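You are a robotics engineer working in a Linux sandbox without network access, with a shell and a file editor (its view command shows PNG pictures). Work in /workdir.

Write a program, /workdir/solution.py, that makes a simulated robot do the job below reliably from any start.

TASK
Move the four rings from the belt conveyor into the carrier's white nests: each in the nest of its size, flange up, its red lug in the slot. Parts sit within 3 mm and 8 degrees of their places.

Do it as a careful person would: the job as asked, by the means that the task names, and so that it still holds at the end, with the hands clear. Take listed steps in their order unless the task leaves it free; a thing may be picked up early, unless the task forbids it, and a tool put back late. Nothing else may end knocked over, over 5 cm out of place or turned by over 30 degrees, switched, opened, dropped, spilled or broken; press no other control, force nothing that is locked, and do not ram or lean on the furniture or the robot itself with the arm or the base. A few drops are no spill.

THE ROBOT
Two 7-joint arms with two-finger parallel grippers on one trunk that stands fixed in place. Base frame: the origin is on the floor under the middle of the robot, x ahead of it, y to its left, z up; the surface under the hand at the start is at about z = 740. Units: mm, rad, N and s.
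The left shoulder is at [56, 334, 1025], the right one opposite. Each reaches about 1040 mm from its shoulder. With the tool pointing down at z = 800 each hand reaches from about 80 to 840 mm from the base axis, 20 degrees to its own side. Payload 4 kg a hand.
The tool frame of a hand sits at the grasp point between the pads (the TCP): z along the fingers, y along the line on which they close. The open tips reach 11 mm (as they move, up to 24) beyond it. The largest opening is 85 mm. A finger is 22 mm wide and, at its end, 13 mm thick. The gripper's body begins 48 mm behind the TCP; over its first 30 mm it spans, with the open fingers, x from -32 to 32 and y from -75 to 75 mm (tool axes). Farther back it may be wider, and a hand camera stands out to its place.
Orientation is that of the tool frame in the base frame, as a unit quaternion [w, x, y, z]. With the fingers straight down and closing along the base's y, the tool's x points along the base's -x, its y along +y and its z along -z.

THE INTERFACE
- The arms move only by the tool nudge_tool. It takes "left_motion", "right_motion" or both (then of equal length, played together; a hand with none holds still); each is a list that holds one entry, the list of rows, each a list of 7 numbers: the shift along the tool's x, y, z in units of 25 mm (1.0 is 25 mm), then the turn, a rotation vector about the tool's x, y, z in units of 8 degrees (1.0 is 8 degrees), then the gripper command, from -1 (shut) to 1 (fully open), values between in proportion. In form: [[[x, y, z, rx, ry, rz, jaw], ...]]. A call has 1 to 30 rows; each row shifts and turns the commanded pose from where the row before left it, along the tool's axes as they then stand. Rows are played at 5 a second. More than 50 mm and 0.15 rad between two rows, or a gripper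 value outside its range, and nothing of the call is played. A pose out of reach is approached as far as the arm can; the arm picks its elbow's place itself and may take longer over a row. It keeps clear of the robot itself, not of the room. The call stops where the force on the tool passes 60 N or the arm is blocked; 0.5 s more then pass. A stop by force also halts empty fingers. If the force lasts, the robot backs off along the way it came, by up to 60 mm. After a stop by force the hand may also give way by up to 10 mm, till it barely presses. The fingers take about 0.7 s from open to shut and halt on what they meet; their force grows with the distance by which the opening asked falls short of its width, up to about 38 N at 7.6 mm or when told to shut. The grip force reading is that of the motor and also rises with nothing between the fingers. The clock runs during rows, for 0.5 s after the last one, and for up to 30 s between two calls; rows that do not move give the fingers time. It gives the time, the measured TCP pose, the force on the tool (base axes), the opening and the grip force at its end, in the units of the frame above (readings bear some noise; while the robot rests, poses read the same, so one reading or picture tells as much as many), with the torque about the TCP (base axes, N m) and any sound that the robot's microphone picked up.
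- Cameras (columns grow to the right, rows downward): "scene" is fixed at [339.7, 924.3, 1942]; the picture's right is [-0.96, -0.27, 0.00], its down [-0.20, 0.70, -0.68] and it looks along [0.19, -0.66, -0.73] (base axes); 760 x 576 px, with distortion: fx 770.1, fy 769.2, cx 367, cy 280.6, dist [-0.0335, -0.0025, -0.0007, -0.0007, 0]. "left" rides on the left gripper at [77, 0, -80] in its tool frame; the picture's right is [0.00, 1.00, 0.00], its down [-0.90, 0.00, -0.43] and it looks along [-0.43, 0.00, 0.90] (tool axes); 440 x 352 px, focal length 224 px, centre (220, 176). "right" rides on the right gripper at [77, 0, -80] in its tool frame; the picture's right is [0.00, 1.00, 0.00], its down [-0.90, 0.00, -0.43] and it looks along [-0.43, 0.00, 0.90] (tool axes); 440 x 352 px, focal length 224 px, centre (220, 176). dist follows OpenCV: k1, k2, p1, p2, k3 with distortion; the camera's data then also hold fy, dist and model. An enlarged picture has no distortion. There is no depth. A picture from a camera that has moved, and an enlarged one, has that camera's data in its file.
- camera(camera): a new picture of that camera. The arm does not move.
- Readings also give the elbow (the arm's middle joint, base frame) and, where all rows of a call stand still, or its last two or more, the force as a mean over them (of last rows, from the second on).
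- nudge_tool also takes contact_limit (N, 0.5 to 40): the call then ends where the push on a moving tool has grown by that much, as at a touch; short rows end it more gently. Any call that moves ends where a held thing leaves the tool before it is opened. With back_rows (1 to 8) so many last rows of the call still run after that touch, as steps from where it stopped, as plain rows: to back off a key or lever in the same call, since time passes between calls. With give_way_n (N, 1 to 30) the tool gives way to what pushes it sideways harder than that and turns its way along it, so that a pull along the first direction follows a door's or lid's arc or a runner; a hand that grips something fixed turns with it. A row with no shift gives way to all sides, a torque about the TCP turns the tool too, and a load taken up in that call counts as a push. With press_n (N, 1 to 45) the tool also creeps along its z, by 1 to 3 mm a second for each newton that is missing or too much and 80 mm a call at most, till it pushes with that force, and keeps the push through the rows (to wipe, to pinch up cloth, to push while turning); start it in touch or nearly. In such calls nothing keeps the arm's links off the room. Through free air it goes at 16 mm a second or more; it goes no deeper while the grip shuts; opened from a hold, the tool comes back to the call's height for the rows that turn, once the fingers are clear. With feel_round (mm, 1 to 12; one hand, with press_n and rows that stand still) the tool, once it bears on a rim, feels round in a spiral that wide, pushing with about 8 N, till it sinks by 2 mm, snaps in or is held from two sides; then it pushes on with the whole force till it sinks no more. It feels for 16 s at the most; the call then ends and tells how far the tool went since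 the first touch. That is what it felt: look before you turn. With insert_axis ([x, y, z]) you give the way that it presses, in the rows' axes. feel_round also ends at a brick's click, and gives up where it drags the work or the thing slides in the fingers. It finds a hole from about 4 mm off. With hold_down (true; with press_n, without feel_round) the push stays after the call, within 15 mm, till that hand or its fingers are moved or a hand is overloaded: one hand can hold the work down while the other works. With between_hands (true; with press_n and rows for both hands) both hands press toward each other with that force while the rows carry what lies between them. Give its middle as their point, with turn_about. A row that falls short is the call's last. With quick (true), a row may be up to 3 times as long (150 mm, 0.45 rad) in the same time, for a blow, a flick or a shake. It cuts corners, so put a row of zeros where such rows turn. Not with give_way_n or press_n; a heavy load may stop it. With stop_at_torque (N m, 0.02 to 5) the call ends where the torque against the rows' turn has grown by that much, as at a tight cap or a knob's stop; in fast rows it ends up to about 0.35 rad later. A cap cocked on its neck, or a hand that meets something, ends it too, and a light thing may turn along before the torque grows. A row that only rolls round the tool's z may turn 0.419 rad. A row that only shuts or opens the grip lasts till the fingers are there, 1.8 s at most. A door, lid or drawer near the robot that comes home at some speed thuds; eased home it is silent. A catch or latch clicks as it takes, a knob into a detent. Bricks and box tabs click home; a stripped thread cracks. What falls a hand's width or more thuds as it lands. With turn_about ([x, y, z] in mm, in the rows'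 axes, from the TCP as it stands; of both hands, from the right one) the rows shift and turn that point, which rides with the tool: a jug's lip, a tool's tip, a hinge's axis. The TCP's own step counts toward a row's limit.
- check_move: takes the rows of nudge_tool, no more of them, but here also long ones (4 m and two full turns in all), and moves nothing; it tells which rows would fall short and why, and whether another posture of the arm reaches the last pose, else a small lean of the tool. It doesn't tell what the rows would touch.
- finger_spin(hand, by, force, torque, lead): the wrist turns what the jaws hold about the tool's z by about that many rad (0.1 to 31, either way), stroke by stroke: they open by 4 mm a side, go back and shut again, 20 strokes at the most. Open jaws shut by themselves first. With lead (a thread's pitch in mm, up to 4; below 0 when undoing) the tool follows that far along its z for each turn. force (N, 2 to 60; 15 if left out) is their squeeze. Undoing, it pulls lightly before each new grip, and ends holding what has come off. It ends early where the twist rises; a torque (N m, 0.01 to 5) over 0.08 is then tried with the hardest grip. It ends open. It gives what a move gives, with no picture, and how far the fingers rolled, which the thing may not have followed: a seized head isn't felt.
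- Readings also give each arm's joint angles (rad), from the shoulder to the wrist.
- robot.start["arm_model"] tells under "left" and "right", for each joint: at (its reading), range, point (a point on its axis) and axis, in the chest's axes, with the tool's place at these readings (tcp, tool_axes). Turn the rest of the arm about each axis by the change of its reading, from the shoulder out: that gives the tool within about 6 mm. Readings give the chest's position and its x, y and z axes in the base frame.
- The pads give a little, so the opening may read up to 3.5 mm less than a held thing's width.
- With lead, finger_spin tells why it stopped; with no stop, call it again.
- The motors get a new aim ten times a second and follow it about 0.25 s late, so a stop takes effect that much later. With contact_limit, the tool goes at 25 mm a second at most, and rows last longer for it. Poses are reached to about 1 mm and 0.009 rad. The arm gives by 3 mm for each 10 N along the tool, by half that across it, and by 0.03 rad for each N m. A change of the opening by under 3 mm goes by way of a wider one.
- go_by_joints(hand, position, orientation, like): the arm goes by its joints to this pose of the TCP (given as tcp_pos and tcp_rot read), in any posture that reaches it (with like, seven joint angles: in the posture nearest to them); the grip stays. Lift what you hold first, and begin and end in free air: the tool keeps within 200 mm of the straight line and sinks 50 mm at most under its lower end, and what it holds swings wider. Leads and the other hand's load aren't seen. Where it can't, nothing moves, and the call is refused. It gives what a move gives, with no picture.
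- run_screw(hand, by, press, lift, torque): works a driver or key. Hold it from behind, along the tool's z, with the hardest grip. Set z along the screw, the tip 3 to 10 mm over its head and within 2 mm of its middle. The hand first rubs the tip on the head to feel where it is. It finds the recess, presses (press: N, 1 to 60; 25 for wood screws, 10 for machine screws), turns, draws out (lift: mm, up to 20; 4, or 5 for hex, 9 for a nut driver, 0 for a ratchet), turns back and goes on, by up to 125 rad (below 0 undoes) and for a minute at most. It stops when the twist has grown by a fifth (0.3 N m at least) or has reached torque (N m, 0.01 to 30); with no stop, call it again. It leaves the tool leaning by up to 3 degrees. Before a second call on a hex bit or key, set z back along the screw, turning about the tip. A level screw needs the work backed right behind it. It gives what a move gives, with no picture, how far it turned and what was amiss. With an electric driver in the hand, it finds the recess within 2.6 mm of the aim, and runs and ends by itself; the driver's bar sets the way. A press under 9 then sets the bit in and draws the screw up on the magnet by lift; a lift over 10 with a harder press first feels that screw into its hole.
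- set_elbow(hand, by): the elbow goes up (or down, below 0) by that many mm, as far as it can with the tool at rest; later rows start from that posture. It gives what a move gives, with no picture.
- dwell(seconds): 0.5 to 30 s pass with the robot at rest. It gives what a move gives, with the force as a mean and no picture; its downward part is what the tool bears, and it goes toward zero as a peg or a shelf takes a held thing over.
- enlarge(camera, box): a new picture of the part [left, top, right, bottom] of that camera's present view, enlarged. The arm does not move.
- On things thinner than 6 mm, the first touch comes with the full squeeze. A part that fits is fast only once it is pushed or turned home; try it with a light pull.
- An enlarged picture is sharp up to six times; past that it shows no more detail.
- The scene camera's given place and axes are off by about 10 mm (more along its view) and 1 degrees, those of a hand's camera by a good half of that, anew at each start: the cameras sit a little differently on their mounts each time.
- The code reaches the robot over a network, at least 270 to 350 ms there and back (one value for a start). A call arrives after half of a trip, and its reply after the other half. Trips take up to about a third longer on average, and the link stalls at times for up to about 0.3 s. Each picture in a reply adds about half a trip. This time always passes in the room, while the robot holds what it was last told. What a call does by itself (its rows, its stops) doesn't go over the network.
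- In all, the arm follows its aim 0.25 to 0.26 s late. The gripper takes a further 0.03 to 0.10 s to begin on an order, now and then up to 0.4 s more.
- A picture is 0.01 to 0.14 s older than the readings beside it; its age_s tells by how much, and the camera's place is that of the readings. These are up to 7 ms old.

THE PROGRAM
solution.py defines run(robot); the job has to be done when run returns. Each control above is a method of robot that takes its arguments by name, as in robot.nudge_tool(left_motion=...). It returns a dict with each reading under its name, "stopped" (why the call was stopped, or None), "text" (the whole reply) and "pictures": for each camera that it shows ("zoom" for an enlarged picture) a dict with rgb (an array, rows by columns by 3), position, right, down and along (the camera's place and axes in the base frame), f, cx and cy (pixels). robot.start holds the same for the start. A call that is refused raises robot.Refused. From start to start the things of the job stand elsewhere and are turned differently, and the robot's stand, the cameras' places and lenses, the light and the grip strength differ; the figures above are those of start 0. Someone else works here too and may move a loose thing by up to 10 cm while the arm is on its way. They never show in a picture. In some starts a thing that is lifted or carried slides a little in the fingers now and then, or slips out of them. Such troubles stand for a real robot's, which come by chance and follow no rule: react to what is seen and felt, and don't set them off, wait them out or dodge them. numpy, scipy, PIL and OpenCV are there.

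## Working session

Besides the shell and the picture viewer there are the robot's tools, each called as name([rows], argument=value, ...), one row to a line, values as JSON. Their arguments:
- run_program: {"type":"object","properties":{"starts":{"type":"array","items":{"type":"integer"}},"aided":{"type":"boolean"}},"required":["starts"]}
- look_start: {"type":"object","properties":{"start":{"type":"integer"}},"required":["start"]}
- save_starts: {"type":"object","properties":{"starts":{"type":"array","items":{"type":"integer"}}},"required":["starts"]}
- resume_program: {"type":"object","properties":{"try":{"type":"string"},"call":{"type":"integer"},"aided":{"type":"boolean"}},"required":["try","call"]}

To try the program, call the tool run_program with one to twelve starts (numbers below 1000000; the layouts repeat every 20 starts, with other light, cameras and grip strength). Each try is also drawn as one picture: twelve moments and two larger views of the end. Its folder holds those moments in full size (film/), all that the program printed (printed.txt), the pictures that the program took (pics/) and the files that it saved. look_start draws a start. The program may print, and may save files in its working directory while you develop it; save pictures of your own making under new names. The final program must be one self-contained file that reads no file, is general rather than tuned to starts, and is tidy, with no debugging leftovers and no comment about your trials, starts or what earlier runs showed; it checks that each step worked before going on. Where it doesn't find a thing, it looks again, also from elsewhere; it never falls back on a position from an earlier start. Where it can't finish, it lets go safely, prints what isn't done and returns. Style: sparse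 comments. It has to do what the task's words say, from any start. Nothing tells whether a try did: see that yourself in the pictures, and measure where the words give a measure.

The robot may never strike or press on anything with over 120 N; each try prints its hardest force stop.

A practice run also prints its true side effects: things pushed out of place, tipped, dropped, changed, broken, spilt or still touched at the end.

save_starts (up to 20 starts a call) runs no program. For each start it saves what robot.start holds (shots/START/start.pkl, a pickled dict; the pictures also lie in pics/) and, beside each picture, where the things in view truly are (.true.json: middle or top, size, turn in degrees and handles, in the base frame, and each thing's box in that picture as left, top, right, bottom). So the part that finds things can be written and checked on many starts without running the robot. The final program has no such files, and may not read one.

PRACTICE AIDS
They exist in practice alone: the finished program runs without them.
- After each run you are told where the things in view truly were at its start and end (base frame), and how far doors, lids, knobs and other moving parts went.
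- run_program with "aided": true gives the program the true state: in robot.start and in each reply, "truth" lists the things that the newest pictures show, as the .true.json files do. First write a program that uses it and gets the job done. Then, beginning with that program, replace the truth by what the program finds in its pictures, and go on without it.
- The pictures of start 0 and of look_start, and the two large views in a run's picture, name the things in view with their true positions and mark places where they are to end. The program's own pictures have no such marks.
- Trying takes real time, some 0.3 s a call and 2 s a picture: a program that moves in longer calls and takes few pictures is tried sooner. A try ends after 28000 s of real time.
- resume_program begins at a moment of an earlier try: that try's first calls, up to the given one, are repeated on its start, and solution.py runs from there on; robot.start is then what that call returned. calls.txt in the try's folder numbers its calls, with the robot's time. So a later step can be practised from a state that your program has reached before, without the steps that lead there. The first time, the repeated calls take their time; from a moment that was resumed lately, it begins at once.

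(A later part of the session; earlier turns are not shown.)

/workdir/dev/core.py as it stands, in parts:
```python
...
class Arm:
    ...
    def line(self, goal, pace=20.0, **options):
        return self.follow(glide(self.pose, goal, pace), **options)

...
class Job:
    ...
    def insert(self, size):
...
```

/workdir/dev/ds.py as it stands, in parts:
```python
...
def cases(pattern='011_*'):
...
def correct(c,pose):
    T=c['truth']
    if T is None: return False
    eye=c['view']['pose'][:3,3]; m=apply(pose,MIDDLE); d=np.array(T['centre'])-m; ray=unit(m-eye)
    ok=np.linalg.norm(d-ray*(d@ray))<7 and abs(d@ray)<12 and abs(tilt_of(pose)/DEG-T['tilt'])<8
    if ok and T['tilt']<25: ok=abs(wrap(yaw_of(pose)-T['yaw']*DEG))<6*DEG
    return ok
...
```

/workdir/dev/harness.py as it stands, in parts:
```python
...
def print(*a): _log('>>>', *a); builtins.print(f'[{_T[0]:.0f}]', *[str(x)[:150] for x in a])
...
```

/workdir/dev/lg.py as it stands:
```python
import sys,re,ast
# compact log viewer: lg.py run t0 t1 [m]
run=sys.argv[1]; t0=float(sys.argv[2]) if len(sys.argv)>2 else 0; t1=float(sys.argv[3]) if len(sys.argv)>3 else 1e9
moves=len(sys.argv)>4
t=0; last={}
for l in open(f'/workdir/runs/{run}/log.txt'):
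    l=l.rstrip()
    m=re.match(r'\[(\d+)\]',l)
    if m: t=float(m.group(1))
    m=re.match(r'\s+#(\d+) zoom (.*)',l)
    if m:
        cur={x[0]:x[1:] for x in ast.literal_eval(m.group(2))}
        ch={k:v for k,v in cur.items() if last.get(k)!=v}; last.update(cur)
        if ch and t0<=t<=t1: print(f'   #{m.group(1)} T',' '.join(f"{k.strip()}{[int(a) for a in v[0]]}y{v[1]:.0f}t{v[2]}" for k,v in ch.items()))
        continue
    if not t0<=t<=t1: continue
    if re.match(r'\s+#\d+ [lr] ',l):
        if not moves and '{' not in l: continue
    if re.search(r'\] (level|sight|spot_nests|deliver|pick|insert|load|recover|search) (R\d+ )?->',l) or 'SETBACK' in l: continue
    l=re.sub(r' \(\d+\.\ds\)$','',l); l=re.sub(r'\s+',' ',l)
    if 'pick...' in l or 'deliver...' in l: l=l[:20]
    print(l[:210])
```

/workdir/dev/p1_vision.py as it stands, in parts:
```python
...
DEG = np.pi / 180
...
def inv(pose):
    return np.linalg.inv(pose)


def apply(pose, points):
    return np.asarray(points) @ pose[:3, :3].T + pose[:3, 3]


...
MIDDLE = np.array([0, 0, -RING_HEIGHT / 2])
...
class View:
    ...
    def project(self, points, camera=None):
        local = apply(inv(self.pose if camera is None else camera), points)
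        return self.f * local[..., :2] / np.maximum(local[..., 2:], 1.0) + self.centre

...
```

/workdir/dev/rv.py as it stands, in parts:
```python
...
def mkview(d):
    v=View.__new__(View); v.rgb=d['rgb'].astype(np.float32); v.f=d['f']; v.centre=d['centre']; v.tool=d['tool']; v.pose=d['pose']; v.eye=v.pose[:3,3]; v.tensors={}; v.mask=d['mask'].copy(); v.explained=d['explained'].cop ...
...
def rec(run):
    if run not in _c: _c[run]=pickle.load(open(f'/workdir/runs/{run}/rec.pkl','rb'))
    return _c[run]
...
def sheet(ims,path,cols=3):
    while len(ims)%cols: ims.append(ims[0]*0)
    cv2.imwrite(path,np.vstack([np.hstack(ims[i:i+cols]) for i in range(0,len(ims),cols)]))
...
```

View /tmp/rv.png

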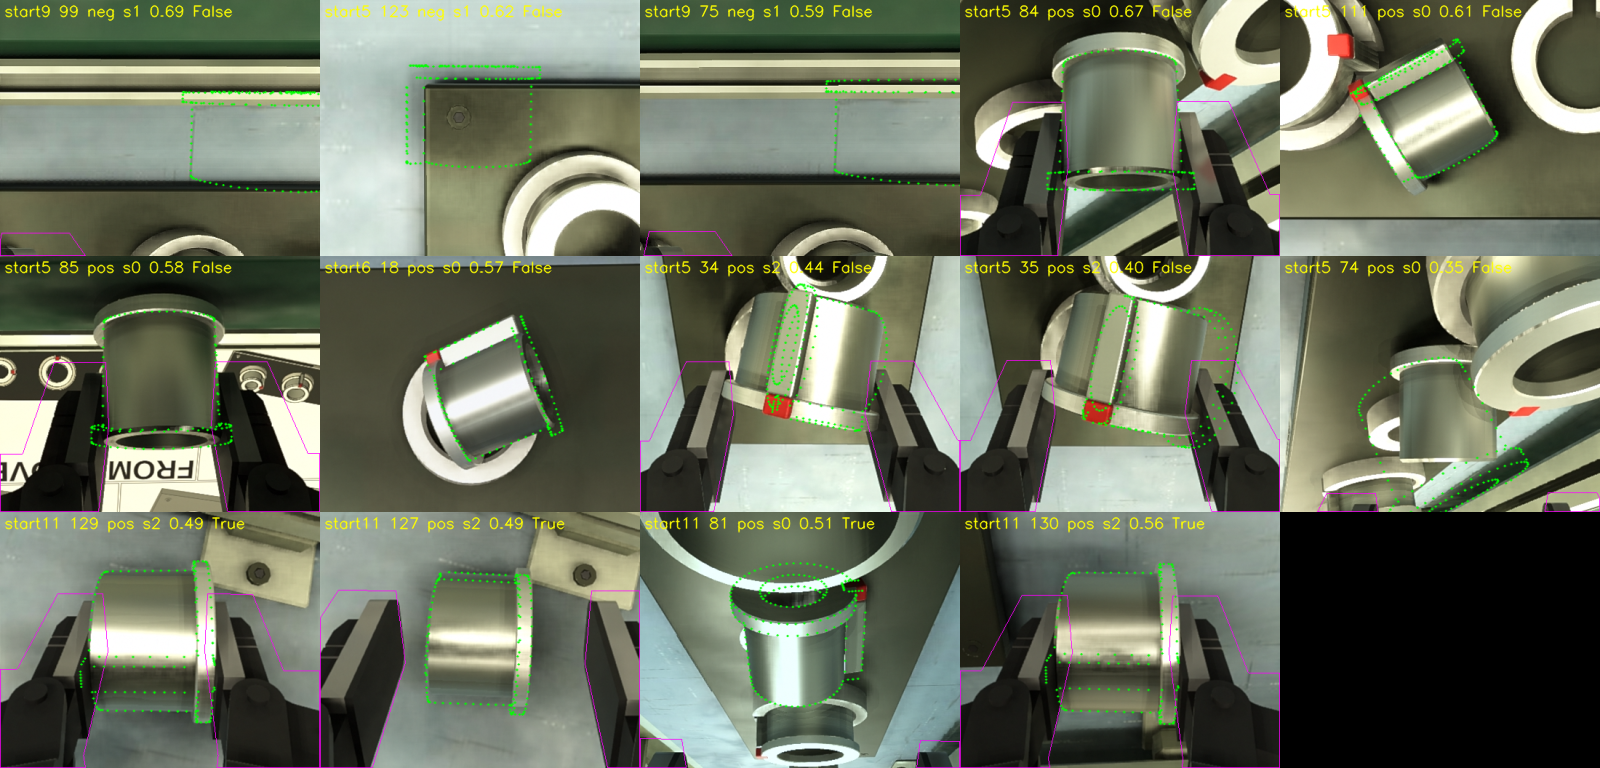

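```bash
cd /workdir/dev; cat > /tmp/a.py <<'EOF'
import sys; sys.path.insert(0,'/workdir/dev')
from ds import *
for c in cases('01[01]_*'):
    if c['guess'] is None or c['old'] is None or c['kind']!='pos': continue
    tool=c['view']['tool']; g=inv(tool)@c['guess']; f=inv(tool)@c['old'][1]
    if np.linalg.norm(apply(g,MIDDLE))>30 or not correct(c,c['old'][1]): continue
    d=apply(f,MIDDLE)-apply(g,MIDDLE); r=Rotation.from_matrix(f[:3,:3]@g[:3,:3].T).as_rotvec()/DEG
    if np.linalg.norm(d)>3 or np.linalg.norm(r)>4: print(c['run'],c['i'],c['size'],'d',d.round(1),'r',r.round(0),c['truth']['centre'],c['truth']['tilt'])
EOF
python3 /tmp/a.py; grep -h 'left the tool' ../runs/011*/log.txt | cut -c1-170; python3 lg.py 011_start6 216 231 m | cut -c1-150
```

```text
011_start11 28 1 d [ 0.8  0.  -0.6] r [ 2. -2.  6.] [555.0, -245.0, 787.0] 1
011_start11 37 2 d [14.6  1.3 -8.1] r [-52. 102. -33.] [556.0, 32.0, 785.0] 111
011_start11 83 0 d [1.  0.8 1.3] r [-4.  0. -1.] [555.0, -18.0, 776.0] 119
011_start11 84 0 d [ 0.7 -1.9 -1. ] r [4. 2. 3.] [553.0, -17.0, 786.0] 117
011_start11 96 0 d [-3.4 -0.5 11.2] r [-0.  0.  3.] [562.0, 152.0, 757.0] 0
011_start11 119 2 d [-4.9 -1.7  1.8] r [-0. -2. -0.] [551.0, 208.0, 757.0] 180
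011_start11 126 2 d [ 1.8  0.1 -1.3] r [ 1. -5.  0.] [612.0, 238.0, 763.0] 84
011_start11 128 2 d [-1.4  0.1  1.6] r [-1.  4. -0.] [612.0, 238.0, 763.0] 84
011_start11 134 2 d [0.1 0.1 0.6] r [19. -0. 33.] [566.0, 162.0, 776.0] 90
011_start11 136 2 d [ 0.3  0.  -0.3] r [-2. -0. -4.] [555.0, 50.0, 786.0] 0
011_start13 29 1 d [-0.8  0.1 -0.1] r [-0. -3.  3.] [405.0, -149.0, 786.0] 3
011_start13 37 2 d [-0.8  0.1 -0. ] r [ 0. -4. -2.] [405.0, 148.0, 788.0] 3
011_start5 90 0 d [-0.6 -0.3 -1. ] r [-14.   2. -19.] [611.0, 8.0, 817.0] 180
011_start5 91 0 d [ 0.1  0.6 -0.2] r [-5. -0. -6.] [611.0, 9.0, 827.0] 179
011_start6 31 0 d [-0.5  0.4  0.4] r [-11.   2.   3.] [459.0, 94.0, 776.0] 111
011_start6 32 0 d [-0.3  2.5 -2. ] r [-1. -4.  2.] [456.0, 93.0, 787.0] 111
011_start6 33 0 d [ 0.3 -0.1 -0.5] r [-3.  3. -0.] [619.0, 106.0, 854.0] 102
011_start6 48 1 d [-2.1 -1.8  1.3] r [-0. -1.  0.] [610.0, 260.0, 817.0] 0
011_start6 50 1 d [ 6.6  0.  10.1] r [-1.  1.  2.] [456.0, -89.0, 780.0] 1
011_start6 63 2 d [ 0.1  0.8 -7.1] r [-4. -0. 20.] [452.0, 200.0, 796.0] 4
011_start6 123 3 d [-0.6  0.1 13.1] r [-0.  1.  0.] [454.0, 1.0, 777.0] 2
011_start8 22 0 d [-0.1 -0.  -0.9] r [ 0. -1. -4.] [557.0, 101.0, 789.0] 0
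011_start8 29 1 d [-0.2 -0.1 -0.2] r [-0. -0.  5.] [554.0, -98.0, 788.0] 1
011_start8 95 2 d [-0.1  0.3  0.5] r [-10.  -2. -14.] [719.0, 198.0, 817.0] 180
011_start8 124 2 d [-0.5 -0.6 -0.2] r [-51.  -1. -72.] [705.0, 37.0, 817.0] 180
011_start8 125 2 d [6.5 0.9 5.9] r [46. -2. 68.] [705.0, 38.0, 817.0] 180
011_start8 130 2 d [-0.7  0.1  1.5] r [-34.  -2. -80.] [718.0, 67.0, 847.0] 102
011_start8 144 2 d [-0.2  0.1 -0.3] r [-1. -0.  8.] [555.0, 199.0, 789.0] 0
011_start9 19 0 d [-4.6 -0.2  9.3] r [-0. -0.  4.] [588.0, -171.0, 817.0] 0
   #320 r 19r [452.5, 6.9, 826.7] F [0.2, -0.8, -0.1] w 0.0 q [1.3 0.9 0.5 1.4 0.1 1.  1.2]  {'stopped': 'stopped in row 19 (right hand): the held thing left the tool; th
   #41 r 22r [454.7, 96.0, 865.3] F [1.7, -1.6, -0.1] w 0.3 q [ 0.7  0.8 -0.2  1.2  0.2  1.1 -0.9]  {'stopped': 'stopped in row 5 (right hand): the held thing left the to
   #110 l 13r [454.4, 100.5, 811.5] F [-0.5, 0.1, 0.8] w 0.0 q [ 0.5  0.6 -0.   1.8  0.   0.7 -1.4]  {'stopped': 'stopped in row 13 (left hand): the held thing left the t
   #96 l 30r [610.7, 200.0, 841.5] F [0.3, 0.4, -0.3] w 0.0 q [-0.1  0.8 -0.3  1.5 -0.1  0.8  1.4]  {'stopped': 'stopped in row 27 (left hand): the held thing left the to
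   #116 l 20r [635.5, 161.4, 852.5] F [0.1, -1.0, 1.8] w 0.0 q [ 0.6  0.7  0.3  1.6 -0.2  0.5 -0.3]  {'stopped': 'stopped in row 7 (left hand): the held thing left the to
   #134 l 10r [720.0, 178.2, 860.3] F [0.3, 0.3, 0.0] w 0.0 q [ 0.9  1.3  1.   1.  -0.1  1.1 -1.5]  {'stopped': 'stopped in row 10 (left hand): the held thing left the to
[216] deliver... ['1
   #124 T small lu[610, 260, 826]y23t0
[216] locate R49 -> q0.93(608.1,260.2,842.9 yaw 23.8 tilt 0.8)c[607.9 260.1 825.9]
[216] way -> ((), (455.2,-99.4,789.6 yaw 90.2 tilt 179.0), [37 items])
 #126 l 30r [453.9, -11.4, 809.8] F [0.0, -0.4, -0.4] w 43.7 q [ 0.9 0.8 0.2 1.6 -0.2 0.9 -1.9]
 #127 l 7r [456.1, -98.4, 810.4] F [0.3, 0.1, 0.1] w 44.0 q [ 1. 0.9 0.3 1.3 -0.2 1. -2.2]
[226] insert... ['1']
   #128 T small lu[456, -89, 780]y88t1
[226] locate R50 -> q0.98(455.6,-91.3,795.5 yaw 88.4 tilt 0.7)c[455.7 -91.2 778.5]
 #129 l 2r [455.2, -104.3, 817.7] F [-0.1, 0.4, 0.0] w 44.0 q [ 1. 0.9 0.3 1.3 -0.2 1. -2.3] 8
   #130 T small lu[456, -96, 787]y89t0
[230] locate R51 -> q0.97(454.9,-98.0,802.3 yaw 90.3 tilt 0.1)c[454.9 -98. 785.3]
 #131 l 1r [454.9, -107.9, 815.2] F [0.7, 0.7, 0.0] w 44.0 q [ 1. 0.9 0.3 1.3 -0.2 1. -2.3] 8
   #132 T small lu[455, -98, 785]y89t0
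```

```bash
cd /workdir/dev; cat > /tmp/a.py <<'EOF'
import sys; sys.path.insert(0,'/workdir/dev')
from rv import *
ims=[]
for run,(cx,cy) in (('011_start8',(555,50)),('011_start9',(405,0)),('011_start6',(455,50))):
    name,t,args,r,truth=[x for x in rec(run) if x[0]=='spot_belt'][0]
    vs=[mkview(d) for d in args[0]]
    print([v.eye.round() for v in vs])
    v=vs[3]
    ys,xs=np.meshgrid(np.arange(-250,-430,-0.5),np.arange(290,30,-0.5)); 
    for z in (800,820):
        P=np.stack([xs+cx,ys+cy,0*xs+z],-1); im=cv2.remap(v.rgb,v.project(P).astype(np.float32),None,cv2.INTER_CUBIC).clip(0,255).astype(np.uint8)[...,::-1].copy()
        for x in (100,124,196,220): cv2.line(im,(0,2*(290-x)),(40,2*(290-x)),(0,0,255),1)
        cv2.line(im,(200,0),(200,60),(0,0,255),1); cv2.line(im,(200,460),(200,520),(0,0,255),1)
        if z==800 or run=='011_start9': ims.append(im)
sheet(ims,'/tmp/rv.png',4)
EOF
python3 /tmp/a.py
```

```text
[array([ 648.,  165., 1056.]), array([ 645.,  385., 1057.]), array([ 654.,  -54., 1066.]), array([ 652., -273., 1065.])]
[array([ 515.,  109., 1064.]), array([ 516.,  329., 1064.]), array([ 506., -114., 1065.]), array([ 502., -333., 1064.])]
[array([ 547.,  162., 1063.]), array([ 545.,  382., 1063.]), array([ 552.,  -55., 1060.]), array([ 554., -275., 1061.])]
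```

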